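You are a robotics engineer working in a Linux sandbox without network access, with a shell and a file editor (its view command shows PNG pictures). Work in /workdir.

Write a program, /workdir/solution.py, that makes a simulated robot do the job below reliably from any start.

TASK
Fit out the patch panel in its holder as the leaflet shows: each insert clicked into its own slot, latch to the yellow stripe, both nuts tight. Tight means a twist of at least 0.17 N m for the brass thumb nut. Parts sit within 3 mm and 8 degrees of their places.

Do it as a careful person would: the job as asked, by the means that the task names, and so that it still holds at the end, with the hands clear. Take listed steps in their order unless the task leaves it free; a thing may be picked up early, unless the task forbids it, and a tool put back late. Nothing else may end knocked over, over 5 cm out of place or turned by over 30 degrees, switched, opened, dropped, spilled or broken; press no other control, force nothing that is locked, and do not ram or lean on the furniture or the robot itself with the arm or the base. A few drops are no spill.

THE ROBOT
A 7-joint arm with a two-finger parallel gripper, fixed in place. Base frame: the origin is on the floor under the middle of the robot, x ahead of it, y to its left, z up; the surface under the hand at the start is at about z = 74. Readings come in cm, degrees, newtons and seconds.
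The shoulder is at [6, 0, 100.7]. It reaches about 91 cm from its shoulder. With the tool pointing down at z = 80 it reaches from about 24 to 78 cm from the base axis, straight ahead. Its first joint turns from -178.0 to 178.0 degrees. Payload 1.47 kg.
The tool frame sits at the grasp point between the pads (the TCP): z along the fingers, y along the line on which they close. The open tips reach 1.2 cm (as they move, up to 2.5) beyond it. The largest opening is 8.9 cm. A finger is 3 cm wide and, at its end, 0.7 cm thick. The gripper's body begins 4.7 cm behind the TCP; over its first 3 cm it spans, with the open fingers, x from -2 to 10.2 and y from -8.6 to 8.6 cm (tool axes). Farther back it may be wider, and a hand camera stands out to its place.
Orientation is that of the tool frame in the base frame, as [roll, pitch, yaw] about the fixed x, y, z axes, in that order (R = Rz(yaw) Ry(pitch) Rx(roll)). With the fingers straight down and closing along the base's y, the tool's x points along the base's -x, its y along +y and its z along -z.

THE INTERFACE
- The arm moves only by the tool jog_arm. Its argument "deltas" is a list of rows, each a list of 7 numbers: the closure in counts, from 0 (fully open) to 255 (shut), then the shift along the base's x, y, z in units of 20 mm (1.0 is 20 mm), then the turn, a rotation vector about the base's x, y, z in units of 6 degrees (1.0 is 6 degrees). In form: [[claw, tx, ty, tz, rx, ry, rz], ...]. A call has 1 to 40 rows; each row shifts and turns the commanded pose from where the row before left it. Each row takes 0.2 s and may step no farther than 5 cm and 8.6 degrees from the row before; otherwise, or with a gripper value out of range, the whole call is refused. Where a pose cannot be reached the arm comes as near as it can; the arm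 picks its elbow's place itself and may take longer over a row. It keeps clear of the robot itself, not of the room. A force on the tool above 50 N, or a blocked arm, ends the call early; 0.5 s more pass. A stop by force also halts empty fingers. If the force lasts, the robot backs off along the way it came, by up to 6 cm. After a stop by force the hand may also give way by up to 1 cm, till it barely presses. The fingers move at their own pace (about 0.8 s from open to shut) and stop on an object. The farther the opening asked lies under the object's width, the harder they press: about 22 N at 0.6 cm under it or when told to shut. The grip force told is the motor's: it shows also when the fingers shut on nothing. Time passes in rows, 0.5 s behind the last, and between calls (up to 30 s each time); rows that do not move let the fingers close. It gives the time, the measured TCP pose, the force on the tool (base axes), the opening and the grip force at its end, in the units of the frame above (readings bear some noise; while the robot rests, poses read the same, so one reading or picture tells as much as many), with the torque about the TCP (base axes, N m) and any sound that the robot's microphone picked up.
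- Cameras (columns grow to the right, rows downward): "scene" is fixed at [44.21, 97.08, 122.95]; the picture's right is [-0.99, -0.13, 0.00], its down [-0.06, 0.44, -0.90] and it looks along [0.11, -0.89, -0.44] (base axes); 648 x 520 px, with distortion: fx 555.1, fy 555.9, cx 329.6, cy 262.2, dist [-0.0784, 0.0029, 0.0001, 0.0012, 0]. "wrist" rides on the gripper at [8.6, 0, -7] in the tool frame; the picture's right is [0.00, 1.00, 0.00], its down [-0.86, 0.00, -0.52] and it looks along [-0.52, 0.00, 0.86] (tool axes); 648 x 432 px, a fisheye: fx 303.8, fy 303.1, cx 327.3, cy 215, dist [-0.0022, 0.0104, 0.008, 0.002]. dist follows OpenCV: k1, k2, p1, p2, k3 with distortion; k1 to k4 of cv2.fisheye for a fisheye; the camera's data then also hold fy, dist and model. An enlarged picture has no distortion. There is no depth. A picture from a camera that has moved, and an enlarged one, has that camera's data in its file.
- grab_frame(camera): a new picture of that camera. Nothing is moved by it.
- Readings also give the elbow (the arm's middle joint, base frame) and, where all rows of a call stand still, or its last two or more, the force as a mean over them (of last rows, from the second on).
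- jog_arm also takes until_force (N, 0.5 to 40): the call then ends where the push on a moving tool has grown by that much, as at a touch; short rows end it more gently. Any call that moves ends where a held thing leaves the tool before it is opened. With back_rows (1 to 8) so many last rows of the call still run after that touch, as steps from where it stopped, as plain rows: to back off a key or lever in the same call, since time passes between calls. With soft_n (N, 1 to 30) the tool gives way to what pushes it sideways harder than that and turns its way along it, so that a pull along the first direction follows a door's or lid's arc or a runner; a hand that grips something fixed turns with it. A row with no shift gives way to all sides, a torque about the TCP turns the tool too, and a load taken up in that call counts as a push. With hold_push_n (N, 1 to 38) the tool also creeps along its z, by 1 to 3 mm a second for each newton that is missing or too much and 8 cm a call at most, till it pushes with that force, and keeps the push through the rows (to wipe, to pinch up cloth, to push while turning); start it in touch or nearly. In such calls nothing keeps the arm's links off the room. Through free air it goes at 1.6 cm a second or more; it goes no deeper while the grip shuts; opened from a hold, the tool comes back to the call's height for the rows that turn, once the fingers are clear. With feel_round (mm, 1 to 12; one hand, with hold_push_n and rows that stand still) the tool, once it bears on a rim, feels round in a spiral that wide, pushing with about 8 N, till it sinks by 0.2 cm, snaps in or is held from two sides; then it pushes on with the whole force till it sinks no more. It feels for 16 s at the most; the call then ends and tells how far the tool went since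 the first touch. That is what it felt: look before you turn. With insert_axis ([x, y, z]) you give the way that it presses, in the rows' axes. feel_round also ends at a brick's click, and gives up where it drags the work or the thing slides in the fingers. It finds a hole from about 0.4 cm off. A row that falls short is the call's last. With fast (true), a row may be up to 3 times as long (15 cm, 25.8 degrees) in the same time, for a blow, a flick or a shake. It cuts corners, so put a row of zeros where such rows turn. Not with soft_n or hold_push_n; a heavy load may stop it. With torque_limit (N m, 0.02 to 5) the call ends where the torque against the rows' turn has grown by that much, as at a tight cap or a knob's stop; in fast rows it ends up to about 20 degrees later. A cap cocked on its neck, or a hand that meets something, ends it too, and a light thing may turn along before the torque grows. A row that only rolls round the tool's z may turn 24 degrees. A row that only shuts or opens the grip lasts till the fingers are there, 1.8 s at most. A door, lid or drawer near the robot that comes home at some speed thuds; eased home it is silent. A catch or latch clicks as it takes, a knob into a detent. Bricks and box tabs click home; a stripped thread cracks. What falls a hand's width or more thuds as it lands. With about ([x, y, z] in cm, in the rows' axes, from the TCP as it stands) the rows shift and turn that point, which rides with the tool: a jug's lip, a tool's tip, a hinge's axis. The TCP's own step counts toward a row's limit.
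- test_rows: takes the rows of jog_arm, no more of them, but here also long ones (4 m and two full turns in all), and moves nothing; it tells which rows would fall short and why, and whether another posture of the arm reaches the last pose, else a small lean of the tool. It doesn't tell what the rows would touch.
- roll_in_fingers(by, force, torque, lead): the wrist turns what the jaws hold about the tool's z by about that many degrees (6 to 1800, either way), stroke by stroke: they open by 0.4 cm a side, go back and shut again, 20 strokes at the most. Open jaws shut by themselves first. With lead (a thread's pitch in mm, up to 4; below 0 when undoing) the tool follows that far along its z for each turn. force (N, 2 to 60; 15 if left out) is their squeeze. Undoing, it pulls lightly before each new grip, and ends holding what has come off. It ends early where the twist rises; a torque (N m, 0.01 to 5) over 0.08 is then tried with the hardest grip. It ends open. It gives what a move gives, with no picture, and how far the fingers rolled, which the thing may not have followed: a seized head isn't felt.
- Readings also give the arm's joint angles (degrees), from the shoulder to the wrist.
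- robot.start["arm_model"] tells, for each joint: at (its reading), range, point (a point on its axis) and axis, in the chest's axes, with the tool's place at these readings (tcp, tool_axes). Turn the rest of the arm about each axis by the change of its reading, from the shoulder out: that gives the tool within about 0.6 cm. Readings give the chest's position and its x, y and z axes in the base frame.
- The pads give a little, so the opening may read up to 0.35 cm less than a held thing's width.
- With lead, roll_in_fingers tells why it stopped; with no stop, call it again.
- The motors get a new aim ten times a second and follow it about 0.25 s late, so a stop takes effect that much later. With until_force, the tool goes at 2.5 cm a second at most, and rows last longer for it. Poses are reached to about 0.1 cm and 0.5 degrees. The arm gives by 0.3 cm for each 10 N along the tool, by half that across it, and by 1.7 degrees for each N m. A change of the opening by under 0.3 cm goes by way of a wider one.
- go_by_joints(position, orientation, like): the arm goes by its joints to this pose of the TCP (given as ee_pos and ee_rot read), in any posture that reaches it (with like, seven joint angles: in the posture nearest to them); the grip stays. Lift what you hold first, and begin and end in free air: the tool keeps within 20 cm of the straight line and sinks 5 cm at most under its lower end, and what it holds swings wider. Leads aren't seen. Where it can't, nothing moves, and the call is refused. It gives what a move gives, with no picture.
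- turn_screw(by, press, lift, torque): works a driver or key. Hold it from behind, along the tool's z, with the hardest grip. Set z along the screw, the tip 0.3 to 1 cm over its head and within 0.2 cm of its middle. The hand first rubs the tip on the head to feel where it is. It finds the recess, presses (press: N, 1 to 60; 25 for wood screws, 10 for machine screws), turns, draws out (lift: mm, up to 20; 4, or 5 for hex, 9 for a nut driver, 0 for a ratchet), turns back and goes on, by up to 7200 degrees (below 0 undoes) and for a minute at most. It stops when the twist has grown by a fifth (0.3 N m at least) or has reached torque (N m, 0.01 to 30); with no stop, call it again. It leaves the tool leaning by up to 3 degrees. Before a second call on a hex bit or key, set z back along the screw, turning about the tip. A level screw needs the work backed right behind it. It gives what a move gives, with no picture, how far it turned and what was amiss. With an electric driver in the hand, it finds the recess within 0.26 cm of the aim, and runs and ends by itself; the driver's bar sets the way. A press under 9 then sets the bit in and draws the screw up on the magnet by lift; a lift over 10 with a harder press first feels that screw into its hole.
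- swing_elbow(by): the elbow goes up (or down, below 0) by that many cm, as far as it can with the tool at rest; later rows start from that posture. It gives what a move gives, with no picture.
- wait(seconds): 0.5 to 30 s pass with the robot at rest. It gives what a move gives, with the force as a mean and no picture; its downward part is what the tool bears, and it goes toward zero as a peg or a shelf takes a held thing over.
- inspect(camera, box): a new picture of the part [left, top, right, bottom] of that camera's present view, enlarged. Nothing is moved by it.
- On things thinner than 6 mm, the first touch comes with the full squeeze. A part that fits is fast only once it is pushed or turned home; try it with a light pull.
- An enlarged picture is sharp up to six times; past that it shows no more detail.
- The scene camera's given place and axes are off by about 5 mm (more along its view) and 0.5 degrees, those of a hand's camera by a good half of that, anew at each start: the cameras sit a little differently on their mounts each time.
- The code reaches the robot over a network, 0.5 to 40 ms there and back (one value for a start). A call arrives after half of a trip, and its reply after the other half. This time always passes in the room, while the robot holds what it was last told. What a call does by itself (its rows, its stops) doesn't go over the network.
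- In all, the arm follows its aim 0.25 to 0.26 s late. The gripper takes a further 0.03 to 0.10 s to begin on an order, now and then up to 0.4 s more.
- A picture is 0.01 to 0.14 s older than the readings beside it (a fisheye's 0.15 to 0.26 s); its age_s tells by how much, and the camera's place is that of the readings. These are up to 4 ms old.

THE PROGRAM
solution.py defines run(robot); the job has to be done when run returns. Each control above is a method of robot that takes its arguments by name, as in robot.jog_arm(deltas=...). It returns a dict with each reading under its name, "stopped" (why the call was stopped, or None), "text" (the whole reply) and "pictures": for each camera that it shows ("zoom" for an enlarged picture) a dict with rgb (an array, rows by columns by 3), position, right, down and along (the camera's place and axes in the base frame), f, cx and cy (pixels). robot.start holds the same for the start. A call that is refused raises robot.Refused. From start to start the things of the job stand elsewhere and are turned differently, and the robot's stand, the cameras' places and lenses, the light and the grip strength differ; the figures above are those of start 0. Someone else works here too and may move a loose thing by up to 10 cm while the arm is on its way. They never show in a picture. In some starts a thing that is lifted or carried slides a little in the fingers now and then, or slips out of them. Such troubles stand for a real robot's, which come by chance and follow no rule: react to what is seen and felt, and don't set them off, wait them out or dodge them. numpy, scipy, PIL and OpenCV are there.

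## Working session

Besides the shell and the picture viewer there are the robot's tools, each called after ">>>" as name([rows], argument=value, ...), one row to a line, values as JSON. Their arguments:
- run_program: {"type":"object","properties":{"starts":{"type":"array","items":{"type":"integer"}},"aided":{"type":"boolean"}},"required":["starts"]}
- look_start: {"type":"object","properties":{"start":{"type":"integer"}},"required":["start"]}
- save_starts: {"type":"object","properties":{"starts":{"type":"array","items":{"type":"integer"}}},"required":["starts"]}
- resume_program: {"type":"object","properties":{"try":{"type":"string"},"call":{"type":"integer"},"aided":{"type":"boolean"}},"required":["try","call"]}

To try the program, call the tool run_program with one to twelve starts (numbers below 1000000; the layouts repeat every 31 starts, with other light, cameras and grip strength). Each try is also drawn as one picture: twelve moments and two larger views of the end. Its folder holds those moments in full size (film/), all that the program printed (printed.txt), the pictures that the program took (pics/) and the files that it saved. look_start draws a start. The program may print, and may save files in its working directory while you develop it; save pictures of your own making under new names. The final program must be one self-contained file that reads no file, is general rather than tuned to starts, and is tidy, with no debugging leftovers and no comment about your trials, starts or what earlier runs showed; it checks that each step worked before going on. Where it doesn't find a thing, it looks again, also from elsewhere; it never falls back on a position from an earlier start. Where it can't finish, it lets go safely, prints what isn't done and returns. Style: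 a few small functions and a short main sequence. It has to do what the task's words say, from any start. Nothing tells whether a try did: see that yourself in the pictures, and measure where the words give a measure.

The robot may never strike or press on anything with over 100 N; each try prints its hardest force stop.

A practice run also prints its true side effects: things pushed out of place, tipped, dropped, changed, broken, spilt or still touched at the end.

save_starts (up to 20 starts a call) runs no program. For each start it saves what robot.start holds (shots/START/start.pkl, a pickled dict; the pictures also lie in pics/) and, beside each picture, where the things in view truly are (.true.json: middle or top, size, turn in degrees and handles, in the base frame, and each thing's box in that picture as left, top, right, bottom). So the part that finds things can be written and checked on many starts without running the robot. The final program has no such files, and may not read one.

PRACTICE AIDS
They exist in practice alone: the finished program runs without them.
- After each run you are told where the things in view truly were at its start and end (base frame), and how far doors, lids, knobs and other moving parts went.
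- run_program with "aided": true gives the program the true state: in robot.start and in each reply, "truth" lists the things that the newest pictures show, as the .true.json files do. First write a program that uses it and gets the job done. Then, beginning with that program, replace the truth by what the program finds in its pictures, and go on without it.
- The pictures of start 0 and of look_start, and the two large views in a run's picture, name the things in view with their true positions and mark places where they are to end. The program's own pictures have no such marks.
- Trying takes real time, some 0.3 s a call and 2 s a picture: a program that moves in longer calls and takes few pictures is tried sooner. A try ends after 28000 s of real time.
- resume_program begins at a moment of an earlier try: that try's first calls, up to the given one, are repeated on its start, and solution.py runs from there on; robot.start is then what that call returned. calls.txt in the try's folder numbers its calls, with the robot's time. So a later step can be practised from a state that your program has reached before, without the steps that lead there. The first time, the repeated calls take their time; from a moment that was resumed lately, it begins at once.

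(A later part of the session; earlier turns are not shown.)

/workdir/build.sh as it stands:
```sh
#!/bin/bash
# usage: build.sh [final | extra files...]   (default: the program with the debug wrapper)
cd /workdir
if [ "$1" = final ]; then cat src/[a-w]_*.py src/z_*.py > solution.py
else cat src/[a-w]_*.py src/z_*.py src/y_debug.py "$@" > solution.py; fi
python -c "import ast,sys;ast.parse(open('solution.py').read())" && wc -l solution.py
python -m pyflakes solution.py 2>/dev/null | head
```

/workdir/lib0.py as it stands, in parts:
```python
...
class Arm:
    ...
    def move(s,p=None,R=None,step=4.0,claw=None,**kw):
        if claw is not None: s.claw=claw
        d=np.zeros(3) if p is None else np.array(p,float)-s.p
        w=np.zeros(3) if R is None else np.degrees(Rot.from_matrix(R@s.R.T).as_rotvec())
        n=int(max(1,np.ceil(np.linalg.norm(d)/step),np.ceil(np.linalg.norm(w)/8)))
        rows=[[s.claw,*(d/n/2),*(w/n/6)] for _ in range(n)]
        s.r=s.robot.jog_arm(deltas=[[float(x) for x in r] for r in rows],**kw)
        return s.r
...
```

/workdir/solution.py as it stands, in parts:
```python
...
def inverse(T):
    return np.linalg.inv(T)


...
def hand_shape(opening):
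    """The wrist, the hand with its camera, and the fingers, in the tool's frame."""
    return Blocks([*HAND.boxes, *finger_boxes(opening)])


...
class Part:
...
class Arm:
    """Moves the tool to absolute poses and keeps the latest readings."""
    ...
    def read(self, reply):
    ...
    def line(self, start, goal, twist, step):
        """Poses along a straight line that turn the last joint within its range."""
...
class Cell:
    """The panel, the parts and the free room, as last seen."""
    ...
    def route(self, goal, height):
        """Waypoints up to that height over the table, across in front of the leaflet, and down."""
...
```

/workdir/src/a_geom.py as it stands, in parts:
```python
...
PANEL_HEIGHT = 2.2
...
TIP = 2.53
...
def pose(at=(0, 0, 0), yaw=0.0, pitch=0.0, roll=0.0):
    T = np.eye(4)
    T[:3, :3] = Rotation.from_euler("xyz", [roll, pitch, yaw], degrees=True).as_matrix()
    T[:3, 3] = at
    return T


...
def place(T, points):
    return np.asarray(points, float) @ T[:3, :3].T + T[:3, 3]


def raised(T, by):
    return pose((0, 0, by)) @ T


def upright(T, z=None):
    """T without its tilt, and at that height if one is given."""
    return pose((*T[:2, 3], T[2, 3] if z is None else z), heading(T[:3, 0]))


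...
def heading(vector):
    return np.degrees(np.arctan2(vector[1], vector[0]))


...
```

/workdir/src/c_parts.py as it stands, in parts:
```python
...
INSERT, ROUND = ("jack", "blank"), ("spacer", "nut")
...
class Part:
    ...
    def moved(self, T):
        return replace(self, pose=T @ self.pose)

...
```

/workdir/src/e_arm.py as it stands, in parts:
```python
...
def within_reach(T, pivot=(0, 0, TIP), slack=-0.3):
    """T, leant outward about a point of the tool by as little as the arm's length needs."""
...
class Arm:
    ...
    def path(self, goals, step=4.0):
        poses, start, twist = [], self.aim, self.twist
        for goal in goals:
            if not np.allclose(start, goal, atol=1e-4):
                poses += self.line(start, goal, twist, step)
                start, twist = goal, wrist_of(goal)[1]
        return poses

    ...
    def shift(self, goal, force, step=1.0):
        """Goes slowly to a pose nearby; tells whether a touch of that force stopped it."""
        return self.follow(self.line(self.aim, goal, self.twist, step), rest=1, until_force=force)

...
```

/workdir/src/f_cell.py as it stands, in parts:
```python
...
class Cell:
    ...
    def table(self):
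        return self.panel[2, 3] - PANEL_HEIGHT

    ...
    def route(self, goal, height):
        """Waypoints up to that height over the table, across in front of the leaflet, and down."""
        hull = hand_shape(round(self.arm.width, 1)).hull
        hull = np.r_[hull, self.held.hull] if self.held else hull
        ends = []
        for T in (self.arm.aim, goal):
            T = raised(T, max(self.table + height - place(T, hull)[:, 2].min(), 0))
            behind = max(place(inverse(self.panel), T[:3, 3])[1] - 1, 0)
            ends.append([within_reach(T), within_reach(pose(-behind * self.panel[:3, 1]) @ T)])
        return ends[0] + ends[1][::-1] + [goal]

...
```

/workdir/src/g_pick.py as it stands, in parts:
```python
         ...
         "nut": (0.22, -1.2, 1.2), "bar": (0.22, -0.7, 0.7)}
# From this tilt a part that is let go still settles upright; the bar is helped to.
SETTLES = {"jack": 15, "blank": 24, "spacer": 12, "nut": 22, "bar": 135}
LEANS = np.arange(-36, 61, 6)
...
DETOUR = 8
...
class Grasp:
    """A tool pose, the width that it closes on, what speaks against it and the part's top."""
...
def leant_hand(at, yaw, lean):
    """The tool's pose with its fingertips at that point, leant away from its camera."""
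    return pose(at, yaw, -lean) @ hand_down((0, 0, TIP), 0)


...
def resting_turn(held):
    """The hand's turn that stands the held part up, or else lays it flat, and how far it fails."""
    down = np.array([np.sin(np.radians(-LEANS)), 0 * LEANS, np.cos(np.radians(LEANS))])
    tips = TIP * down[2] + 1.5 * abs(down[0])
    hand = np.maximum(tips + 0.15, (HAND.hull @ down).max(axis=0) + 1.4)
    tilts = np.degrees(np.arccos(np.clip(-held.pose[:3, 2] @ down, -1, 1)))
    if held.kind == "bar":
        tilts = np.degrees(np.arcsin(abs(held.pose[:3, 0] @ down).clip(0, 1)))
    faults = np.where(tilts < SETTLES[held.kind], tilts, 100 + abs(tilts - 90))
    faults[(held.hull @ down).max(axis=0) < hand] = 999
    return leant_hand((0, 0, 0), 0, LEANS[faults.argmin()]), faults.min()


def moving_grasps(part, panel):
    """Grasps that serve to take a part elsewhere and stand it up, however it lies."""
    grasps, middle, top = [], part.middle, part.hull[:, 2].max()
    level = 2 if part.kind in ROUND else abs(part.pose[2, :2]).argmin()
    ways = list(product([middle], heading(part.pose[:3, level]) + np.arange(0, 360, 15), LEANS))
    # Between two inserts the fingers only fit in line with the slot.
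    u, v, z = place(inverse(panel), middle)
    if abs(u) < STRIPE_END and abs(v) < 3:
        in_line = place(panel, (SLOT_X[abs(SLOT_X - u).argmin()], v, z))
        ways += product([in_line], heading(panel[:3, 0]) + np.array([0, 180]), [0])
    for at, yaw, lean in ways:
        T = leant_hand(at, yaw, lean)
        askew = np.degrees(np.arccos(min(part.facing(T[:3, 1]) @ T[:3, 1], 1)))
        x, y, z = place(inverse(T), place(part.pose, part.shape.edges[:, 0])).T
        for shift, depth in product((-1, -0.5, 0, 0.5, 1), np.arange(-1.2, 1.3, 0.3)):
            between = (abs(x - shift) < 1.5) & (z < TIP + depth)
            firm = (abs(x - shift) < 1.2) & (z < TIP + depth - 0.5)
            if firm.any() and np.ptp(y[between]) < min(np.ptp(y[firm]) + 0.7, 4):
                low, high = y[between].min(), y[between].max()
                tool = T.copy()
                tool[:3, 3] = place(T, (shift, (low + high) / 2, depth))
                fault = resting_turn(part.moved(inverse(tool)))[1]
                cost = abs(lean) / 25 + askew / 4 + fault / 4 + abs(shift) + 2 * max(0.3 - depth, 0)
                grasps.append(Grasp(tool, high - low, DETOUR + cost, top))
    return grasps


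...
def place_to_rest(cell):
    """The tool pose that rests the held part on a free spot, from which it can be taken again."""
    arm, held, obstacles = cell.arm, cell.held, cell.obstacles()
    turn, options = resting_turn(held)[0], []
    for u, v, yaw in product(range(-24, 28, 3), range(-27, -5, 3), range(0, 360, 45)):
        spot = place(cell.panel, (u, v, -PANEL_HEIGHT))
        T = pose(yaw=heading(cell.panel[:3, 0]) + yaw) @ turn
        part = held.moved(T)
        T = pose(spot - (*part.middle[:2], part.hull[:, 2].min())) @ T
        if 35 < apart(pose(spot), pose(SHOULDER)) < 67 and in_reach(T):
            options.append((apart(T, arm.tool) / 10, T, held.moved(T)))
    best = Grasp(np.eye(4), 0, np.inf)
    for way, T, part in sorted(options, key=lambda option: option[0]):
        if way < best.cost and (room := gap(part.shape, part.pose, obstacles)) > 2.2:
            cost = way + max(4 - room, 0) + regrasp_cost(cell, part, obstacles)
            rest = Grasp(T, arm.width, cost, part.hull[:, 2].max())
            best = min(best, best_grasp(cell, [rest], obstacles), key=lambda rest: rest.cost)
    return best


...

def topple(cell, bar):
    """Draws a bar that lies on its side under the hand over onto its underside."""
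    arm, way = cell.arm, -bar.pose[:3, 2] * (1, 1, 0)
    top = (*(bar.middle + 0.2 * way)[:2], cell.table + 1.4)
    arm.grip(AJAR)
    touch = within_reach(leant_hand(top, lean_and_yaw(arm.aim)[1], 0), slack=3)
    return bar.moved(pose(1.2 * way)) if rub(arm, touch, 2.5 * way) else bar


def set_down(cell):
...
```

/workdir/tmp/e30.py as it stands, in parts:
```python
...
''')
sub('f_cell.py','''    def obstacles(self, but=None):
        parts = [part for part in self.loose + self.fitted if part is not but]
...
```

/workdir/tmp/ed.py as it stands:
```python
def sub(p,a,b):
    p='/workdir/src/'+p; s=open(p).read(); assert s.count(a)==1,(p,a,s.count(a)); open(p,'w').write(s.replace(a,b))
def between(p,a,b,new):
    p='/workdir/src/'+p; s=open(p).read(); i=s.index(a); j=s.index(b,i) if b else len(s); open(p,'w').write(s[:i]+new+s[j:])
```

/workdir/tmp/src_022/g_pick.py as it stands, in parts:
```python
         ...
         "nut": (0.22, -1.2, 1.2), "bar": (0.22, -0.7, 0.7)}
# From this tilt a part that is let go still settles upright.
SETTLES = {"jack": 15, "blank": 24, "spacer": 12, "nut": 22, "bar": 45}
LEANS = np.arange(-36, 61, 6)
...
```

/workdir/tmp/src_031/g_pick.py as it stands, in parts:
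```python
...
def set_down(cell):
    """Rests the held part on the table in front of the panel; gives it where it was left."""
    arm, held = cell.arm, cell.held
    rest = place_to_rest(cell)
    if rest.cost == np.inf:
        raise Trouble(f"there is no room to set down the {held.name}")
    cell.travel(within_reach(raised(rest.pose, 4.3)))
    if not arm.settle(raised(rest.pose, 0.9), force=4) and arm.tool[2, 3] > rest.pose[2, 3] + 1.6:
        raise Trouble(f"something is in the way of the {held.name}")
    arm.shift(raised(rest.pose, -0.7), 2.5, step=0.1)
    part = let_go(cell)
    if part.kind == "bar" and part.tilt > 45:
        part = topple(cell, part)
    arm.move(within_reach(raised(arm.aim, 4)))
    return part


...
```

>>> resume_program(try="029_start214", call=212, aided=true)

```text
start 214: the program ran to its end; ended at 918 s after 228 calls; force stops 0; side effects: none; picture: runs/035_start214/film.png
truly, at the start (base frame, cm): cable bar middle [47.8, 8.3, 74.5], turned -1.0 degrees; long spacer middle [54.8, 33.2, 75.8], turned -98.0 degrees; long spacer middle [53.6, -12.0, 75.8], turned -91.0 degrees; blue keystone jack middle [42.4, 2.7, 75.6], turned 76.0 degrees; yellow keystone jack middle [60.4, 13.0, 75.6], turned -89.0 degrees; blank insert middle [71.6, -23.5, 75.2], turned 112.0 degrees; red keystone jack middle [42.6, 20.5, 75.6], turned 156.0 degrees; green keystone jack middle [70.5, -9.6, 75.6], turned -128.0 degrees; white keystone jack middle [53.0, 15.0, 75.6], turned 134.0 degrees; blank insert middle [66.3, 29.1, 75.2], turned 77.0 degrees; orange keystone jack middle [55.9, 25.4, 75.6], turned 13.0 degrees; brass thumb nut middle [50.2, 40.0, 74.7], turned -167.0 degrees; brass thumb nut middle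 [59.5, -6.7, 74.7], turned -150.0 degrees
truly, at the end (base frame, cm): cable bar middle [46.8, 5.5, 74.7], turned -2.0 degrees; long spacer middle [67.5, 22.3, 78.0], turned -160.0 degrees; long spacer middle [67.6, -0.4, 78.0], turned -45.0 degrees; blue keystone jack middle [42.4, 2.7, 75.6], turned 76.0 degrees; yellow keystone jack middle [60.4, 13.0, 75.6], turned -89.0 degrees; blank insert middle [71.6, -23.5, 75.2], turned 112.0 degrees; red keystone jack middle [42.6, 20.5, 75.6], turned 156.0 degrees; green keystone jack middle [70.5, -9.6, 75.6], turned -128.0 degrees; white keystone jack middle [53.0, 15.0, 75.6], turned 134.0 degrees; blank insert middle [66.3, 29.1, 75.2], turned 77.0 degrees; orange keystone jack middle [55.9, 25.4, 75.6], turned 13.0 degrees; brass thumb nut middle [50.2, 40.0, 74.7], turned -167.0 degrees; brass thumb nut middle [64.5, -8.3, 74.7], turned -148.0 degrees; patch panel middle [67.5, 11.0, 78.6], turned -90.0 degrees; patch panel leaflet middle [88.4, 13.1, 87.3], turned -81.0 degrees
truly, parts that move: first orange patch plug latch turns from 0 (shut) to 8 (open) degrees: -0 at the start, -0 to -0 on the way, -0 at the end
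before topple [([46.7, 8.0, 74.7], 0.0, 90)] 89.90001557431549 2.05
toppled [([46.8, 5.6, 74.7], -2.0, 90)] None [ 0.2 -1.1 -0.4]
before topple [([46.7, 7.9, 74.7], 0.0, 90)] 89.9 2.05
toppled [([46.8, 5.5, 74.7], -3.0, 90)] None [ 0.3 -0.4  0. ]
before topple [([46.7, 7.9, 74.7], 0.0, 90)] 90.19999969538142 2.04
toppled [([46.8, 5.5, 74.7], 1.0, 90)] None [ 0.6  0.2 -0.8]
before topple [([46.7, 7.8, 74.7], 0.0, 90)] 90.0 1.91
toppled [([46.7, 5.4, 74.7], -3.0, 90)] None [-0.2 -0.6  0.1]
before topple [([46.9, 8.0, 74.7], 0.0, 90)] 90.19999725843834 2.02
toppled [([46.9, 5.5, 74.7], -3.0, 90)] None [-0.1  0.   0.4]
before topple [([46.9, 7.9, 74.7], 0.0, 90)] 90.0 2.04
toppled [([46.9, 5.6, 74.7], 0.0, 90)] None [ 0.  -0.1  0.5]
before topple [([46.8, 7.9, 74.7], 0.0, 90)] 89.9 2.03
toppled [([46.8, 5.5, 74.7], -2.0, 90)] None [0.2 0.7 0.2]
the bar could not be stood up
retrieved [([46.8, 5.5, 74.7], -2.0, 90)]
calls 228 sim 918.4 real 891 cpu 36 MB 231
```

```bash
cd /workdir; grep -H "set down" data/r29/*_log.txt data/r24/*_log.txt data/r21/*log.txt | grep -E "tilt (3[5-9]|4[0-5]|13[5-9]|14[0-5])\." | cut -c1-150; awk '$1>=232 && $1<=240' data/r29/s214_calls.log | cut -c1-200; sed -n 40,56p tmp/src_026/g_pick.py; grep -n "def set_down" -A 22 tmp/src_026/g_pick.py; awk '$1>=17 && $1<=27' runs/035_start214/calls.log | cut -c1-150; sed -n 228,236p runs/035_start214/calls.txt
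```

```text
data/r29/s214_log.txt: 238   565  set down [2.9, -21.0, -0.9] tilt 40.1 ([-0.13, 0.99, 0.68], -179.5, 'tilt', 90)
data/r24/s208_log.txt: 675  2001  set down [9.0, -18.1, -1.0] tilt 40.2 ([0.59, -0.13, 0.55], 180.0, 'tilt', 90)
data/r24/s208_log.txt: 701  2064  set down [8.9, -21.0, -0.9] tilt 39.8 ([0.9, 0.24, 0.64], -179.8, 'tilt', 90)
data/r24/s208_log.txt: 725  2117  set down [9.0, -21.0, -0.8] tilt 40.0 ([0.69, 0.23, 0.72], 180.0, 'tilt', 90)
data/r24/s208_log.txt: 750  2181  set down [11.9, -21.0, -1.0] tilt 40.0 ([0.22, 0.83, 0.53], 180.0, 'tilt', 90)
data/r24/s208_log.txt: 775  2244  set down [12.1, -21.1, -0.9] tilt 39.8 ([0.11, -0.78, 0.68], -179.7, 'tilt', 90)
data/r24/s208_log.txt: 799  2306  set down [8.9, -20.8, -1.0] tilt 39.8 ([0.2, -0.83, 0.59], -179.6, 'tilt', 90)
data/r24/s208_log.txt: 826  2371  set down [8.9, -21.0, -0.9] tilt 40.0 ([0.15, 0.9, 0.64], 179.5, 'tilt', 90)
data/r24/s208_log.txt: 869  2487  set down [12.1, -21.0, -1.0] tilt 39.76 ([0.15, -0.82, 0.57], -179.7, 'tilt', 90)
data/r24/s208_log.txt: 893  2544  set down [9.0, -21.0, -0.9] tilt 39.9 ([0.16, -0.58, 0.63], -179.8, 'tilt', 90)
data/r24/s208_log.txt: 953  2703  set down [3.0, -21.0, -0.7] tilt 39.77 ([0.06, -0.72, 0.86], -177.3, 'tilt', 90)
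data/r24/s208_log.txt:1015  2861  set down [3.0, -20.9, -0.9] tilt 40.1 ([0.11, -0.62, 0.63], -179.9, 'tilt', 90)
data/r24/s208_log.txt:1040  2920  set down [6.1, -21.0, -0.9] tilt 40.1 ([0.21, 0.81, 0.67], 179.6, 'tilt', 90)
data/r24/s208_log.txt:1064  2978  set down [5.9, -21.0, -1.0] tilt 39.7 ([0.15, -0.82, 0.61], -179.9, 'tilt', 90)
data/r24/s208_log.txt:1105  3090  set down [2.9, -21.1, -0.9] tilt 39.9 ([0.24, -0.67, 0.63], -179.8, 'tilt', 90)
232 551.5 jog_arm rows=1 {} pos=[46.83, 9.4, 76.98] rot=[179.9, -0.3, 3.3] F=[-0.13, 0.17, 0.25] Tz=[0.0, -0.02, 0.0] w=1.0 J7=24.0  
233 555.9 jog_arm rows=14 {} pos=[46.53, 9.83, 81.74] rot=[130.1, 0.0, 0.1] F=[-0.06, 0.42, -1.09] Tz=[0.0, -0.03, -0.01] w=1.0 J7=66.5  
234 558.0 jog_arm rows=5 {'until_force': 4} pos=[46.4, 9.81, 78.38] rot=[130.1, 0.0, 0.1] F=[0.0, 0.2, -1.0] Tz=[0.01, -0.01, 0.0] w=1.0 J7=70.0  
235 558.9 jog_arm rows=2 {'until_force': 4} pos=[46.51, 9.78, 78.33] rot=[130.1, 0.0, 0.1] F=[-0.3, -1.5, -1.2] Tz=[0.03, 0.0, 0.01] w=1.0 J7=69.9  
236 563.0 jog_arm rows=18 {'until_force': 2.5} pos=[46.54, 9.82, 76.83] rot=[130.1, 0.0, 0.1] F=[0.0, -0.1, -1.0] Tz=[0.03, 0.01, 0.01] w=1.0 J7=71.2  
237 564.0 jog_arm rows=1 {} pos=[46.53, 9.8, 76.89] rot=[129.6, 0.2, 0.1] F=[-0.75, -0.07, 1.45] Tz=[-0.01, 0.01, -0.02] w=1.98 J7=71.0  
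238 565.1 jog_arm rows=3 {} pos=[46.53, 11.14, 82.0] rot=[129.8, 0.0, -0.3] F=[0.5, 0.1, -0.6] Tz=[0.01, 0.0, -0.04] w=1.98 J7=67.0  
239 571.2 jog_arm rows=28 {} pos=[51.05, 9.05, 104.87] rot=[-172.5, 13.0, -138.1] F=[0.1, -0.2, -0.7] Tz=[0.03, -0.01, -0.01] w=1.98 J7=143.8  
240 572.1 go_by_joints rows=0 {'position': [51.11117475727285, 8.998995056048656, 104.7], 'orientation': [-172.36925978756994, 12.95253964222237, -137.8509743052085]} pos=[51.1, 9.01, 104.69] rot=[-17
    return [Grasp(part.pose @ leant_hand((x, (low + high) / 2, height), yaw, 0), high - low,
                  top=part.hull[:, 2].max(), fits=True) for x, yaw in ways]


def resting_turn(held):
    """The hand's turn that stands the held part up, or else lays it flat, and how far it fails."""
    if held.kind == "bar" and abs(held.pose[1, 2]) > 0.7:
        return pose(roll=180 - 50 * held.pose[1, 2]), 100 * abs(held.pose[2, 0])
    down = np.array([np.sin(np.radians(-LEANS)), 0 * LEANS, np.cos(np.radians(LEANS))])
    tips = TIP * down[2] + 1.5 * abs(down[0])
    hand = np.maximum(tips + 0.15, (HAND.hull @ down).max(axis=0) + 1.4)
    tilts = np.degrees(np.arccos(np.clip(-held.pose[:3, 2] @ down, -1, 1)))
    faults = np.where(tilts < SETTLES[held.kind], tilts, 100 + abs(tilts - 90))
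    faults[(held.hull @ down).max(axis=0) < hand] = 999
    return leant_hand((0, 0, 0), 0, LEANS[faults.argmin()]), faults.min()


201:def set_down(cell):
202-    """Rests the held part on the table in front of the panel; gives it where it was left."""
203-    arm, held = cell.arm, cell.held
204-    rest = place_to_rest(cell)
205-    if rest.cost == np.inf:
206-        raise Trouble(f"there is no room to set down the {held.name}")
207-    cell.travel(within_reach(raised(rest.pose, 4.3)))
208-    if not arm.settle(raised(rest.pose, 0.9), force=4) and arm.tool[2, 3] > rest.pose[2, 3] + 1.6:
209-        raise Trouble(f"something is in the way of the {held.name}")
210-    arm.shift(raised(rest.pose, -0.7), 2.5, step=0.1)
211-    part = let_go(cell)
212-    drawn_out = arm.aim @ pose((0, 0, -2.5 * abs(arm.aim[2, 1])))  # frees a finger under the part
213-    arm.move(drawn_out, within_reach(raised(drawn_out, 4)))
214-    return part
215-
216-
217-def drags(cell, part):
218-    """Ways to drag a part 3 cm under the fingertips: their cost and the tool's poses."""
219-    def cost_of(T):
220-        return grasp_cost(cell, Grasp(T, 0, spare=AJAR), obstacles)
221-
222-    obstacles, dots = cell.obstacles(but=part), place(part.pose, part.shape.edges[:, 0])
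223-    top = (*part.middle[:2], dots[np.linalg.norm(dots - part.middle, axis=1) < 2, 2].max())
17 533.7 jog_arm rows=2 {'until_force': 6} pos=[47.11, 9.58, 80.44] rot=[179.9, 0.1, 3.1] F=[0.3, -0.6, 0.3] Tz=[0.03, 0.02, 0.0] w=2.01 J7=16.3  
18 535.8 jog_arm rows=5 {'until_force': 5} pos=[47.13, 9.58, 76.94] rot=[179.9, 0.1, 3.1] F=[0.1, -0.8, -0.6] Tz=[-0.02, -0.01, -0.01] w=2.01 J7=22.5 
19 536.9 jog_arm rows=1 {} pos=[47.13, 9.58, 76.95] rot=[179.9, 0.1, 3.1] F=[-0.23, 0.03, 0.16] Tz=[0.01, -0.04, 0.0] w=1.01 J7=22.5  
20 539.3 jog_arm rows=8 {} pos=[46.76, 7.86, 81.16] rot=[-179.9, 0.0, 0.3] F=[0.0, -0.25, -1.03] Tz=[0.01, 0.02, -0.02] w=1.01 J7=15.2  
21 541.4 jog_arm rows=5 {'until_force': 4} pos=[46.7, 7.96, 77.82] rot=[-179.9, 0.0, 0.2] F=[-1.2, 0.0, -0.7] Tz=[-0.02, 0.04, 0.01] w=1.01 J7=20.4  
22 542.3 jog_arm rows=2 {'until_force': 4} pos=[46.64, 7.83, 77.8] rot=[-179.9, 0.0, 0.2] F=[-0.2, 0.2, -0.3] Tz=[0.0, -0.01, -0.01] w=1.01 J7=20.2  
23 543.2 jog_arm rows=2 {'until_force': 4} pos=[46.62, 7.83, 77.89] rot=[-179.9, 0.0, 0.3] F=[0.2, -0.1, -0.2] Tz=[-0.02, 0.03, -0.02] w=1.01 J7=20.1 
24 544.1 jog_arm rows=2 {'until_force': 4} pos=[46.55, 7.9, 77.87] rot=[-179.9, 0.0, 0.3] F=[0.4, 0.8, -1.2] Tz=[0.01, -0.01, -0.02] w=1.01 J7=20.1  
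25 547.1 jog_arm rows=18 {'until_force': 2.5} pos=[46.59, 7.98, 76.93] rot=[-179.9, 0.0, 0.3] F=[-0.9, 0.8, 0.8] Tz=[0.0, -0.27, -0.06] w=1.01 J7=21.8
26 548.5 jog_arm rows=1 {} pos=[46.59, 7.97, 76.93] rot=[-179.9, 0.0, 0.3] F=[0.0, 0.26, 0.1] Tz=[0.0, 0.0, 0.0] w=2.05 J7=21.8  
27 549.4 jog_arm rows=2 {} pos=[46.59, 7.88, 80.89] rot=[-179.9, -0.1, 0.3] F=[0.4, -0.3, -1.0] Tz=[0.02, -0.03, -0.04] w=2.05 J7=15.4  
228 532.8 s jog_arm
229 533.7 s jog_arm
230 535.8 s jog_arm
231 536.9 s jog_arm
232 539.3 s jog_arm
233 541.4 s jog_arm
234 542.3 s jog_arm
235 543.2 s jog_arm
236 544.1 s jog_arm
```

```bash
cd /workdir && cp tmp/src_031/g_pick.py src/g_pick.py && cat > tmp/e1.py <<'EOF'
import sys; sys.path.insert(0,'tmp')
from ed import *
sub('g_pick.py','''def topple(cell, bar):
    """A rising push of one open finger tips a bar from its side onto its underside."""
    arm, way = cell.arm, -bar.pose[:3, 2] * (1, 1, 0)
    rise = cell.table + 1.45 + TIP - arm.tool[2, 3]
    arm.shift(raised(pose(1.6 * way) @ arm.aim, rise), 4, step=0.2)
    return bar.moved(pose(1.2 * way))


''','')
sub('g_pick.py','''    if part.kind == "bar" and part.tilt > 45:
        part = topple(cell, part)
    arm.move(within_reach(raised(arm.aim, 4)))
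    return part
''','''    if part.kind == "bar" and part.tilt > 25:
        # The lower finger is drawn out level, so that the bar sinks onto its underside.
        arm.shift(pose((*-3 * arm.aim[:2, 2], 0.2)) @ arm.aim, 8, step=0.2)
    arm.move(within_reach(raised(arm.aim, 4)))
    return part
''')
sub('g_pick.py','''# From this tilt a part that is let go still settles upright; the bar is helped to.
SETTLES = {"jack": 15, "blank": 24, "spacer": 12, "nut": 22, "bar": 135}''','''# From this tilt a part that is let go still settles upright.
SETTLES = {"jack": 15, "blank": 24, "spacer": 12, "nut": 22, "bar": 45}''')
sub('g_pick.py','''    down = np.array([np.sin(np.radians(-LEANS)), 0 * LEANS, np.cos(np.radians(LEANS))])
''','''    if held.kind == "bar" and abs(held.pose[1, 2]) > 0.7:
        return pose(roll=180 - 50 * held.pose[1, 2]), 100 * abs(held.pose[2, 0])
    down = np.array([np.sin(np.radians(-LEANS)), 0 * LEANS, np.cos(np.radians(LEANS))])
''')
sub('g_pick.py','''    if held.kind == "bar":
        tilts = np.degrees(np.arcsin(abs(held.pose[:3, 0] @ down).clip(0, 1)))
''','')
sub('g_pick.py','''    level = 2 if part.kind in ROUND''','''    if part.kind == "bar" and part.tilt > 75:
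        # Held by its upper edge, a bar on its side can be tipped with the lower one on the table.
        yaws = heading(part.pose[:3, 0]) + np.array([0, 180])
        return [Grasp(leant_hand(middle + (0, 0, 0.15), yaw, 0), 1.0, DETOUR, top) for yaw in yaws]
    level = 2 if part.kind in ROUND''')
EOF
python tmp/e1.py; sed -i "s/^_wrap('topple'.*/_wrap('set_down',lambda r,c:print('set down',_bar(),r.tilt))/" tmp/x_top.py; ./build.sh tmp/x_top.py; diff tmp/src_026/g_pick.py src/g_pick.py
```

```text
1788 solution.py
59a60,63
>     if part.kind == "bar" and part.tilt > 75:
>         # Held by its upper edge, a bar on its side can be tipped with the lower one on the table.
>         yaws = heading(part.pose[:3, 0]) + np.array([0, 180])
>         return [Grasp(leant_hand(middle + (0, 0, 0.15), yaw, 0), 1.0, DETOUR, top) for yaw in yaws]
184d187
<     height = 1.3 * abs(turn[2, 1])  # a hand that leans sideways needs room for its lower finger
186c189
<         spot = place(cell.panel, (u, v, height - PANEL_HEIGHT))
---
>         spot = place(cell.panel, (u, v, -PANEL_HEIGHT))
212,213c215,218
<     drawn_out = arm.aim @ pose((0, 0, -2.5 * abs(arm.aim[2, 1])))  # frees a finger under the part
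<     arm.move(drawn_out, within_reach(raised(drawn_out, 4)))
---
>     if part.kind == "bar" and part.tilt > 25:
>         # The lower finger is drawn out level, so that the bar sinks onto its underside.
>         arm.shift(pose((*-3 * arm.aim[:2, 2], 0.2)) @ arm.aim, 8, step=0.2)
>     arm.move(within_reach(raised(arm.aim, 4)))
```

>>> resume_program(try="029_start214", call=212, aided=true)

```text
start 214: the program ran to its end; ended at 537 s after 20 calls; force stops 0; side effects: panel bar is still touched; picture: runs/036_start214/film.png
truly, at the start (base frame, cm): cable bar middle [47.8, 8.3, 74.5], turned -1.0 degrees; long spacer middle [54.8, 33.2, 75.8], turned -98.0 degrees; long spacer middle [53.6, -12.0, 75.8], turned -91.0 degrees; blue keystone jack middle [42.4, 2.7, 75.6], turned 76.0 degrees; yellow keystone jack middle [60.4, 13.0, 75.6], turned -89.0 degrees; blank insert middle [71.6, -23.5, 75.2], turned 112.0 degrees; red keystone jack middle [42.6, 20.5, 75.6], turned 156.0 degrees; green keystone jack middle [70.5, -9.6, 75.6], turned -128.0 degrees; white keystone jack middle [53.0, 15.0, 75.6], turned 134.0 degrees; blank insert middle [66.3, 29.1, 75.2], turned 77.0 degrees; orange keystone jack middle [55.9, 25.4, 75.6], turned 13.0 degrees; brass thumb nut middle [50.2, 40.0, 74.7], turned -167.0 degrees; brass thumb nut middle [59.5, -6.7, 74.7], turned -150.0 degrees
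truly, at the end (base frame, cm): cable bar middle [47.3, 9.6, 74.7], turned 3.0 degrees; long spacer middle [67.5, 22.3, 78.0], turned -160.0 degrees; long spacer middle [67.6, -0.4, 78.0], turned -45.0 degrees; blue keystone jack middle [42.4, 2.7, 75.6], turned 76.0 degrees; yellow keystone jack middle [60.4, 13.0, 75.6], turned -89.0 degrees; blank insert middle [71.6, -23.5, 75.2], turned 112.0 degrees; red keystone jack middle [42.6, 20.5, 75.6], turned 156.0 degrees; green keystone jack middle [70.5, -9.6, 75.6], turned -128.0 degrees; white keystone jack middle [53.0, 15.0, 75.6], turned 134.0 degrees; blank insert middle [66.3, 29.1, 75.2], turned 77.0 degrees; orange keystone jack middle [55.9, 25.4, 75.6], turned 13.0 degrees; brass thumb nut middle [50.2, 40.0, 74.7], turned -167.0 degrees; brass thumb nut middle [64.5, -8.3, 74.7], turned -148.0 degrees; patch panel middle [67.5, 11.0, 78.6], turned -90.0 degrees; patch panel leaflet middle [88.4, 13.1, 87.3], turned -81.0 degrees; first orange patch plug middle [69.1, -27.7, 74.5], turned -90.0 degrees
there is no room to set down the bar
retrieved [([47.3, 9.6, 74.7], 3.0, 90)]
calls 20 sim 536.6 real 38 cpu 5 MB 223
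```

```bash
cd /workdir && cat > tmp/e1.py <<'EOF'
import sys; sys.path.insert(0,'tmp')
from ed import *
sub('g_pick.py','''    for u, v, yaw in product(range(-24, 28, 3), range(-27, -5, 3), range(0, 360, 45)):
        spot = place(cell.panel, (u, v, -PANEL_HEIGHT))
''','''    height = 0.9 * abs(turn[2, 1])  # a hand that leans sideways needs room for its lower finger
    for u, v, yaw in product(range(-24, 28, 3), range(-27, -5, 3), range(0, 360, 45)):
        spot = place(cell.panel, (u, v, height - PANEL_HEIGHT))
''')
sub('g_pick.py','arm.shift(raised(rest.pose, -0.7), 2.5, step=0.1)','arm.shift(raised(rest.pose, -1.3), 2.5, step=0.1)')
EOF
python tmp/e1.py; ./build.sh tmp/x_top.py
```

```text
1789 solution.py
```

>>> resume_program(try="029_start214", call=212, aided=true)

```text
start 214: the program ran to its end; ended at 573 s after 36 calls; force stops 0; side effects: none; picture: runs/037_start214/film.png
truly, at the start (base frame, cm): cable bar middle [47.8, 8.3, 74.5], turned -1.0 degrees; long spacer middle [54.8, 33.2, 75.8], turned -98.0 degrees; long spacer middle [53.6, -12.0, 75.8], turned -91.0 degrees; blue keystone jack middle [42.4, 2.7, 75.6], turned 76.0 degrees; yellow keystone jack middle [60.4, 13.0, 75.6], turned -89.0 degrees; blank insert middle [71.6, -23.5, 75.2], turned 112.0 degrees; red keystone jack middle [42.6, 20.5, 75.6], turned 156.0 degrees; green keystone jack middle [70.5, -9.6, 75.6], turned -128.0 degrees; white keystone jack middle [53.0, 15.0, 75.6], turned 134.0 degrees; blank insert middle [66.3, 29.1, 75.2], turned 77.0 degrees; orange keystone jack middle [55.9, 25.4, 75.6], turned 13.0 degrees; brass thumb nut middle [50.2, 40.0, 74.7], turned -167.0 degrees; brass thumb nut middle [59.5, -6.7, 74.7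], turned -150.0 degrees
truly, at the end (base frame, cm): cable bar middle [46.7, 7.5, 74.5], turned 0.0 degrees; long spacer middle [67.5, 22.3, 78.0], turned -160.0 degrees; long spacer middle [67.6, -0.4, 78.0], turned -45.0 degrees; blue keystone jack middle [42.4, 2.7, 75.6], turned 76.0 degrees; yellow keystone jack middle [60.4, 13.0, 75.6], turned -89.0 degrees; blank insert middle [71.6, -23.5, 75.2], turned 112.0 degrees; red keystone jack middle [42.6, 20.5, 75.6], turned 156.0 degrees; green keystone jack middle [70.5, -9.6, 75.6], turned -128.0 degrees; white keystone jack middle [53.0, 15.0, 75.6], turned 134.0 degrees; blank insert middle [66.3, 29.1, 75.2], turned 77.0 degrees; orange keystone jack middle [55.9, 25.4, 75.6], turned 13.0 degrees; brass thumb nut middle [50.2, 40.0, 74.7], turned -167.0 degrees; brass thumb nut middle [64.5, -8.3, 74.7], turned -148.0 degrees; patch panel middle [67.5, 11.0, 78.6], turned -90.0 degrees; patch panel leaflet middle [88.4, 13.1, 87.3], turned -81.0 degrees; first orange patch plug middle [69.1, -27.7, 74.5], turned -90.0 degrees
set down [([46.7, 7.5, 74.5], 0.0, 0)] 40.30011730918559
retrieved [([46.7, 7.5, 74.5], 0.0, 0)]
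calls 36 sim 572.9 real 102 cpu 9 MB 226
```

```bash
cd /workdir; awk '$1>=19 && $1<=28' runs/037_start214/calls.log | cut -c1-170; sed -i 's/middle + (0, 0, 0.15), yaw/middle + (0, 0, 0.0), yaw/' solution.py; grep -c "(0, 0, 0.0), yaw" solution.py
```

```text
19 535.7 jog_arm rows=1 {} pos=[47.09, 9.55, 77.3] rot=[179.9, 0.0, 3.1] F=[-0.25, 0.02, 0.31] Tz=[0.0, 0.08, 0.0] w=1.01 J7=21.0  
20 539.3 jog_arm rows=14 {} pos=[46.65, 6.01, 81.5] rot=[-130.3, -0.1, 0.3] F=[0.12, 0.13, -0.95] Tz=[0.01, -0.03, 0.0] w=1.01 J7=-50.2  
21 541.4 jog_arm rows=5 {'until_force': 4} pos=[46.6, 5.94, 78.09] rot=[-130.3, -0.1, 0.3] F=[-1.2, 0.0, -0.7] Tz=[-0.03, 0.04, 0.01] w=1.01 J7=-53.0  
22 545.4 jog_arm rows=24 {'until_force': 2.5} pos=[46.57, 5.84, 76.53] rot=[-130.3, -0.1, 0.3] F=[-0.3, 0.2, 0.7] Tz=[-0.01, -0.01, -0.01] w=1.01 J7=-54.2  stopped in row
23 546.5 jog_arm rows=1 {} pos=[46.58, 5.87, 76.6] rot=[-130.0, 0.3, 0.3] F=[-0.23, 0.78, 2.41] Tz=[0.08, 0.0, 0.03] w=2.04 J7=-53.7  
24 549.6 jog_arm rows=13 {'until_force': 8} pos=[46.6, 3.54, 76.89] rot=[-130.0, 0.4, 0.3] F=[-0.5, 1.8, 2.2] Tz=[0.02, 0.06, -0.03] w=2.02 J7=-53.7  
25 550.7 jog_arm rows=2 {} pos=[46.65, 3.56, 80.9] rot=[-129.9, 0.0, 0.1] F=[0.8, -0.1, 0.1] Tz=[0.01, 0.0, 0.01] w=2.04 J7=-51.4  
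26 556.6 jog_arm rows=27 {} pos=[51.13, 8.82, 104.59] rot=[-172.2, 12.9, -138.7] F=[0.8, -0.2, -0.3] Tz=[0.01, 0.01, -0.01] w=2.04 J7=121.4  
27 558.6 go_by_joints rows=0 {'position': [51.16358421142143, 8.732162457137628, 104.7], 'orientation': [-172.36925978756997, 12.95253964222237, -138.1896811022335]} pos=
28 559.9 jog_arm rows=4 {} pos=[51.14, 8.75, 104.68] rot=[-172.5, 13.1, -138.3] F=[0.15, 0.27, 0.02] Tz=[0.03, -0.02, 0.0] w=2.04 J7=146.3  
1
```

>>> resume_program(try="029_start214", call=212, aided=true)

```text
start 214: the program ran to its end; ended at 564 s after 30 calls; force stops 0; side effects: none; picture: runs/038_start214/film.png
truly, at the start (base frame, cm): cable bar middle [47.8, 8.3, 74.5], turned -1.0 degrees; long spacer middle [54.8, 33.2, 75.8], turned -98.0 degrees; long spacer middle [53.6, -12.0, 75.8], turned -91.0 degrees; blue keystone jack middle [42.4, 2.7, 75.6], turned 76.0 degrees; yellow keystone jack middle [60.4, 13.0, 75.6], turned -89.0 degrees; blank insert middle [71.6, -23.5, 75.2], turned 112.0 degrees; red keystone jack middle [42.6, 20.5, 75.6], turned 156.0 degrees; green keystone jack middle [70.5, -9.6, 75.6], turned -128.0 degrees; white keystone jack middle [53.0, 15.0, 75.6], turned 134.0 degrees; blank insert middle [66.3, 29.1, 75.2], turned 77.0 degrees; orange keystone jack middle [55.9, 25.4, 75.6], turned 13.0 degrees; brass thumb nut middle [50.2, 40.0, 74.7], turned -167.0 degrees; brass thumb nut middle [59.5, -6.7, 74.7], turned -150.0 degrees
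truly, at the end (base frame, cm): cable bar middle [48.9, 4.5, 75.6], turned 135.0 degrees; long spacer middle [67.5, 22.3, 78.0], turned -160.0 degrees; long spacer middle [67.6, -0.4, 78.0], turned -45.0 degrees; blue keystone jack middle [42.4, 2.7, 75.6], turned 76.0 degrees; yellow keystone jack middle [60.4, 13.0, 75.6], turned -89.0 degrees; blank insert middle [71.6, -23.5, 75.2], turned 112.0 degrees; red keystone jack middle [42.6, 20.5, 75.6], turned 156.0 degrees; green keystone jack middle [70.5, -9.6, 75.6], turned -128.0 degrees; white keystone jack middle [40.7, 13.5, 74.8], turned 154.0 degrees; blank insert middle [66.3, 29.1, 75.2], turned 77.0 degrees; orange keystone jack middle [55.9, 25.4, 75.6], turned 13.0 degrees; brass thumb nut middle [50.2, 40.0, 74.7], turned -167.0 degrees; brass thumb nut middle [64.5, -8.3, 74.7], turned -148.0 degrees; patch panel middle [67.5, 11.0, 78.6], turned -90.0 degrees; patch panel leaflet middle [88.4, 13.1, 87.3], turned -81.0 degrees
set down [([48.9, 4.5, 75.6], 135.0, 91)] 39.90168960346618
the bar is nowhere to be seen
retrieved [([48.9, 4.5, 75.6], 135.0, 91)]
calls 30 sim 564.5 real 75 cpu 5 MB 223
```

```bash
cd /workdir && sed -n '/^18 /,/^28 /p' runs/038_start214/calls.log | cut -c1-200; cat runs/038_start214/log.txt | cut -c1-150
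```

```text
18 534.9 jog_arm rows=5 {'until_force': 5} pos=[47.09, 9.56, 77.22] rot=[-180.0, 0.2, 3.1] F=[-0.5, -0.2, -0.2] Tz=[-0.04, -0.01, -0.01] w=2.01 J7=22.0  
19 535.8 jog_arm rows=1 {} pos=[47.07, 9.57, 77.21] rot=[179.7, -0.2, 3.1] F=[0.14, 0.06, 0.27] Tz=[0.01, 0.02, 0.0] w=1.02 J7=22.5  
20 542.4 jog_arm rows=29 {} pos=[50.9, 6.42, 81.43] rot=[-130.0, -0.2, 135.1] F=[0.22, -0.2, -0.75] Tz=[-0.02, 0.03, 0.03] w=1.02 J7=-95.7  
         held bar true-belief(tool)=[0.16, 0.01, 0.04] yaw -179.9 40
21 544.5 jog_arm rows=5 {'until_force': 4} pos=[50.93, 6.38, 78.03] rot=[-130.0, -0.6, 135.1] F=[-1.0, 0.3, 1.3] Tz=[0.14, 0.15, -0.01] w=1.02 J7=-95.1  
         held bar true-belief(tool)=[0.2, 0.02, 0.03] yaw -179.9 40
22 545.4 jog_arm rows=2 {'until_force': 4} pos=[50.93, 6.25, 78.06] rot=[-129.9, -0.2, 134.9] F=[-0.4, 1.0, 2.5] Tz=[0.25, 0.32, -0.06] w=1.02 J7=-94.8  
         held bar true-belief(tool)=[0.16, 0.02, 0.09] yaw 179.9 40
23 547.0 jog_arm rows=24 {'until_force': 2.5} pos=[50.91, 6.17, 77.88] rot=[-129.9, -0.4, 135.2] F=[-0.3, -0.1, 1.9] Tz=[0.09, 0.18, 0.06] w=1.02 J7=-95.1  stopped in row 5: the force on the tool chan
         held bar true-belief(tool)=[0.21, -0.0, -0.01] yaw -179.8 41
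      time_s: 547.0 | ee_pos: [50.91, 6.17, 77.88] | ee_rot: [-129.9, -0.4, 135.2] | ft_force: [-0.3, -0.1, 1.9] | ft_torque: [0.09, 0.18, 0.06] | width: 1.02 | gripper_force: 26.6 | joint angles: [-7
24 547.9 jog_arm rows=1 {} pos=[50.9, 6.2, 77.85] rot=[-130.1, 0.1, 135.2] F=[0.01, -0.07, 0.62] Tz=[-0.02, 0.02, -0.01] w=2.03 J7=-94.7  
25 551.0 jog_arm rows=13 {'until_force': 8} pos=[52.62, 7.84, 78.06] rot=[-130.0, 0.1, 135.2] F=[0.0, -0.1, 0.0] Tz=[0.01, 0.0, -0.04] w=2.03 J7=-96.0  
26 551.9 jog_arm rows=2 {} pos=[52.51, 7.77, 82.07] rot=[-130.1, 0.0, 135.2] F=[0.0, -0.3, -0.5] Tz=[0.0, -0.02, -0.01] w=2.03 J7=-97.3  
27 560.5 jog_arm rows=40 {} pos=[51.87, 5.75, 103.32] rot=[-171.7, -1.1, -104.6] F=[-0.4, 0.4, -0.2] Tz=[-0.01, 0.0, 0.01] w=2.03 J7=112.8  
28 562.2 jog_arm rows=6 {} pos=[51.71, 5.34, 104.79] rot=[-172.6, 13.3, -143.6] F=[-0.6, 0.1, 0.5] Tz=[0.0, 0.0, -0.01] w=2.03 J7=145.0  
  13   521   FREE FIT [1.3, -20.5, -1.5] tilt 91 m 0.61 w 1390 4 views
  13   521  EX [1.1, -9.3] bar ([-0.2, -0.02, 0.03], -180.0, 'tilt', 90)
  19   536  holds bar 1.02 of 1.0 [11.33, 0.5, 2.49] twist 22.5
  19   536  TOOK cost 8.8 lean [-0.0, -0.0, -0.0]
  19   536   rest cost 1.66 lean [-35.48, 35.23, 0.0]
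  26   552  set down [6.1, -18.0, 0.1] tilt 39.9 ([0.64, 0.35, 0.69], -179.8, 'tilt', 91)
  30   564 TROUBLE the bar is nowhere to be seen
```

View /workdir/runs/038_start214/film.png

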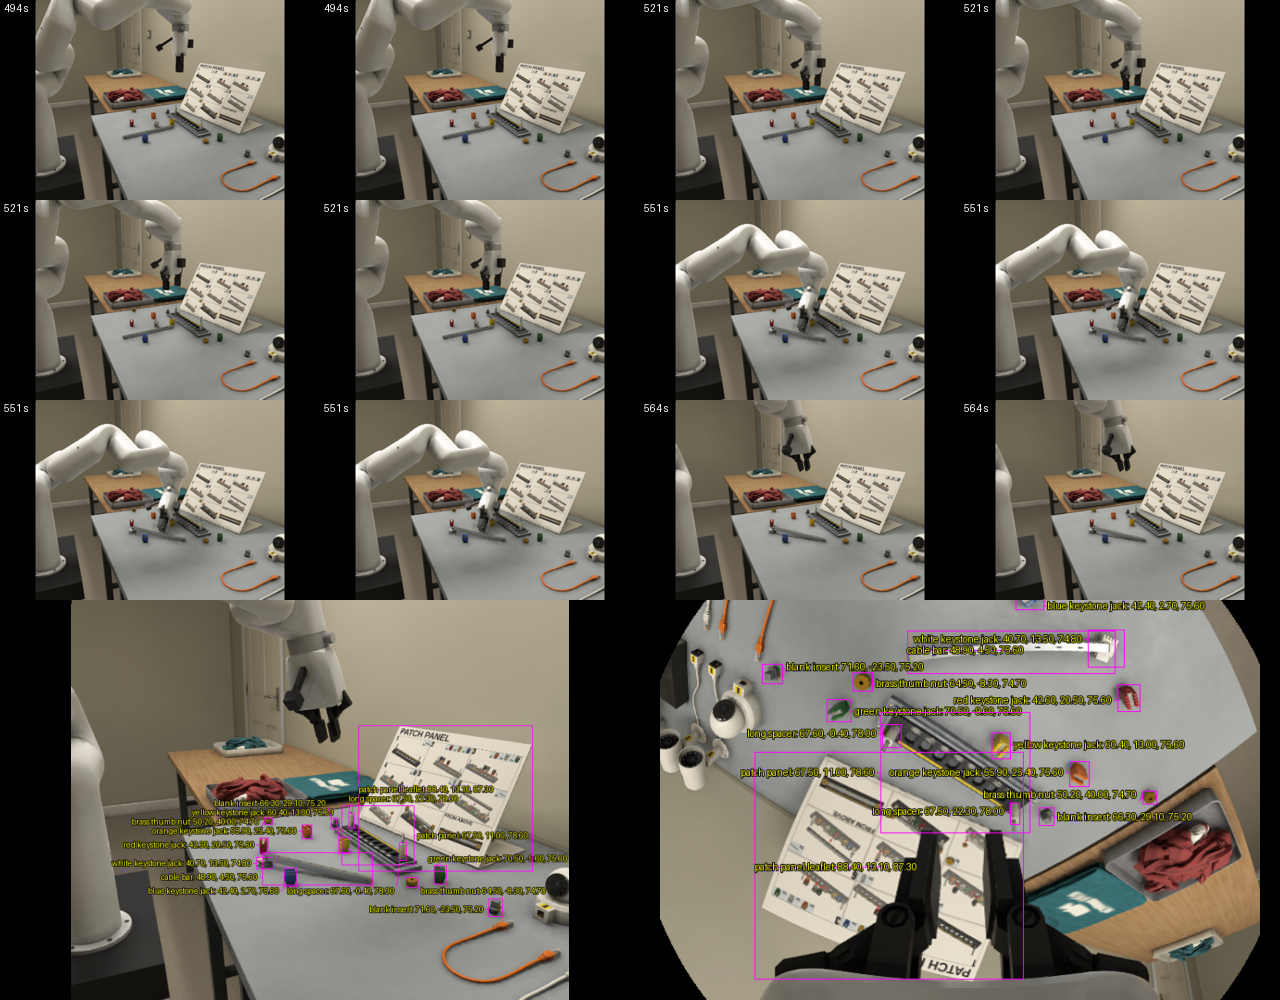

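```bash
cd /workdir; cat > tmp/e1.py <<'EOF'
import sys; sys.path.insert(0,'tmp')
from ed import *
sub('f_cell.py','''        hull = hand_shape(round(self.arm.width, 1)).hull
        hull = np.r_[hull, self.held.hull] if self.held else hull
        ends = []
        for T in (self.arm.aim, goal):
            T = raised(T, max(self.table + height - place(T, hull)[:, 2].min(), 0))
            behind''','''        def lack(T):
            return max(self.table + height - place(T, hull)[:, 2].min(), 0)

        hull = hand_shape(round(self.arm.width, 1)).hull
        hull = np.r_[hull, self.held.hull] if self.held else hull
        lifted, ends = [raised(T, lack(T)) for T in (self.arm.aim, goal)], []
        dip = max(map(lack, self.arm.line(*lifted, self.arm.twist, 4)))
        for T in lifted:
            T = raised(T, dip)
            behind''')
EOF
python tmp/e1.py; ./build.sh tmp/x_top.py; sed -i 's/middle + (0, 0, 0.15), yaw/middle + (0, 0, 0.0), yaw/' solution.py; grep -c "(0, 0, 0.0), yaw" solution.py
```

```text
1793 solution.py
1
```

>>> resume_program(try="029_start214", call=212, aided=true)

```text
start 214: the program ran to its end; ended at 576 s after 39 calls; force stops 0; side effects: none; picture: runs/039_start214/film.png
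truly, at the start (base frame, cm): cable bar middle [47.8, 8.3, 74.5], turned -1.0 degrees; long spacer middle [54.8, 33.2, 75.8], turned -98.0 degrees; long spacer middle [53.6, -12.0, 75.8], turned -91.0 degrees; blue keystone jack middle [42.4, 2.7, 75.6], turned 76.0 degrees; yellow keystone jack middle [60.4, 13.0, 75.6], turned -89.0 degrees; blank insert middle [71.6, -23.5, 75.2], turned 112.0 degrees; red keystone jack middle [42.6, 20.5, 75.6], turned 156.0 degrees; green keystone jack middle [70.5, -9.6, 75.6], turned -128.0 degrees; white keystone jack middle [53.0, 15.0, 75.6], turned 134.0 degrees; blank insert middle [66.3, 29.1, 75.2], turned 77.0 degrees; orange keystone jack middle [55.9, 25.4, 75.6], turned 13.0 degrees; brass thumb nut middle [50.2, 40.0, 74.7], turned -167.0 degrees; brass thumb nut middle [59.5, -6.7, 74.7], turned -150.0 degrees
truly, at the end (base frame, cm): cable bar middle [46.7, 7.7, 74.5], turned 0.0 degrees; long spacer middle [67.5, 22.3, 78.0], turned -160.0 degrees; long spacer middle [67.6, -0.4, 78.0], turned -45.0 degrees; blue keystone jack middle [42.4, 2.7, 75.6], turned 76.0 degrees; yellow keystone jack middle [60.4, 13.0, 75.6], turned -89.0 degrees; blank insert middle [71.6, -23.5, 75.2], turned 112.0 degrees; red keystone jack middle [42.6, 20.5, 75.6], turned 156.0 degrees; green keystone jack middle [70.5, -9.6, 75.6], turned -128.0 degrees; white keystone jack middle [53.0, 15.0, 75.6], turned 134.0 degrees; blank insert middle [66.3, 29.1, 75.2], turned 77.0 degrees; orange keystone jack middle [55.9, 25.4, 75.6], turned 13.0 degrees; brass thumb nut middle [50.2, 40.0, 74.7], turned -167.0 degrees; brass thumb nut middle [64.5, -8.3, 74.7], turned -148.0 degrees; patch panel middle [67.5, 11.0, 78.6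], turned -90.0 degrees; patch panel leaflet middle [88.4, 13.1, 87.3], turned -81.0 degrees; first orange patch plug middle [69.1, -27.7, 74.5], turned -90.0 degrees
set down [([46.7, 7.7, 74.5], 0.0, 0)] 40.00042899561102
retrieved [([46.7, 7.7, 74.5], 0.0, 0)]
calls 39 sim 575.8 real 92 cpu 10 MB 226
```

```bash
cd /workdir && ./build.sh final && cat > tmp/r1.py <<'EOF'
import pickle, numpy as np, glob, types
def load(d):
    g={}; exec(''.join(open(f).read() for f in sorted(glob.glob(d+'/[a-w]_*.py'))),g); return types.SimpleNamespace(**g)
for d in ('tmp/src_031','src'):
    S=load(d); k=pickle.load(open('data/r33/s214_v0035_006_look.pkl','rb'))
    arm=S.Arm.__new__(S.Arm); arm.aim=arm.tool=S.pose((47.07,9.57,77.21),3.1,0,180); arm.twist=22.5; arm.width=1.0
    c=S.Cell(arm,k['panel']); bar=S.Part('bar',S.pose((47.3,9.6,74.7),3.1,0,90)@S.pose((-11.3,0,-.5))); c.held=bar.moved(S.inverse(arm.aim))
    goal=S.pose((50.9,6.42,81.43),135.1,0,-130); r=c.route(goal,5.6)
    P=arm.path(r[:-1]); n=len(arm.path(r[:1]))
    print(d,'lowest',round(min(c.held.moved(T).hull[:,2].min()-c.table for T in P[n:]),2),'tcp z',r[0][2,3].round(1),r[3][2,3].round(1))
EOF
python tmp/r1.py; awk 'length>100' solution.py | wc -l; grep -n -i -E "truth|debug|open\(|pickle|DBG|trial|run 0|start [0-9]" solution.py; rm -rf tmp/src_039; cp -r src tmp/src_039
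```

```text
1700 solution.py
tmp/src_031 lowest 0.49 tcp z 82.8 82.2
src lowest 5.6 tcp z 88.0 87.3
0
```

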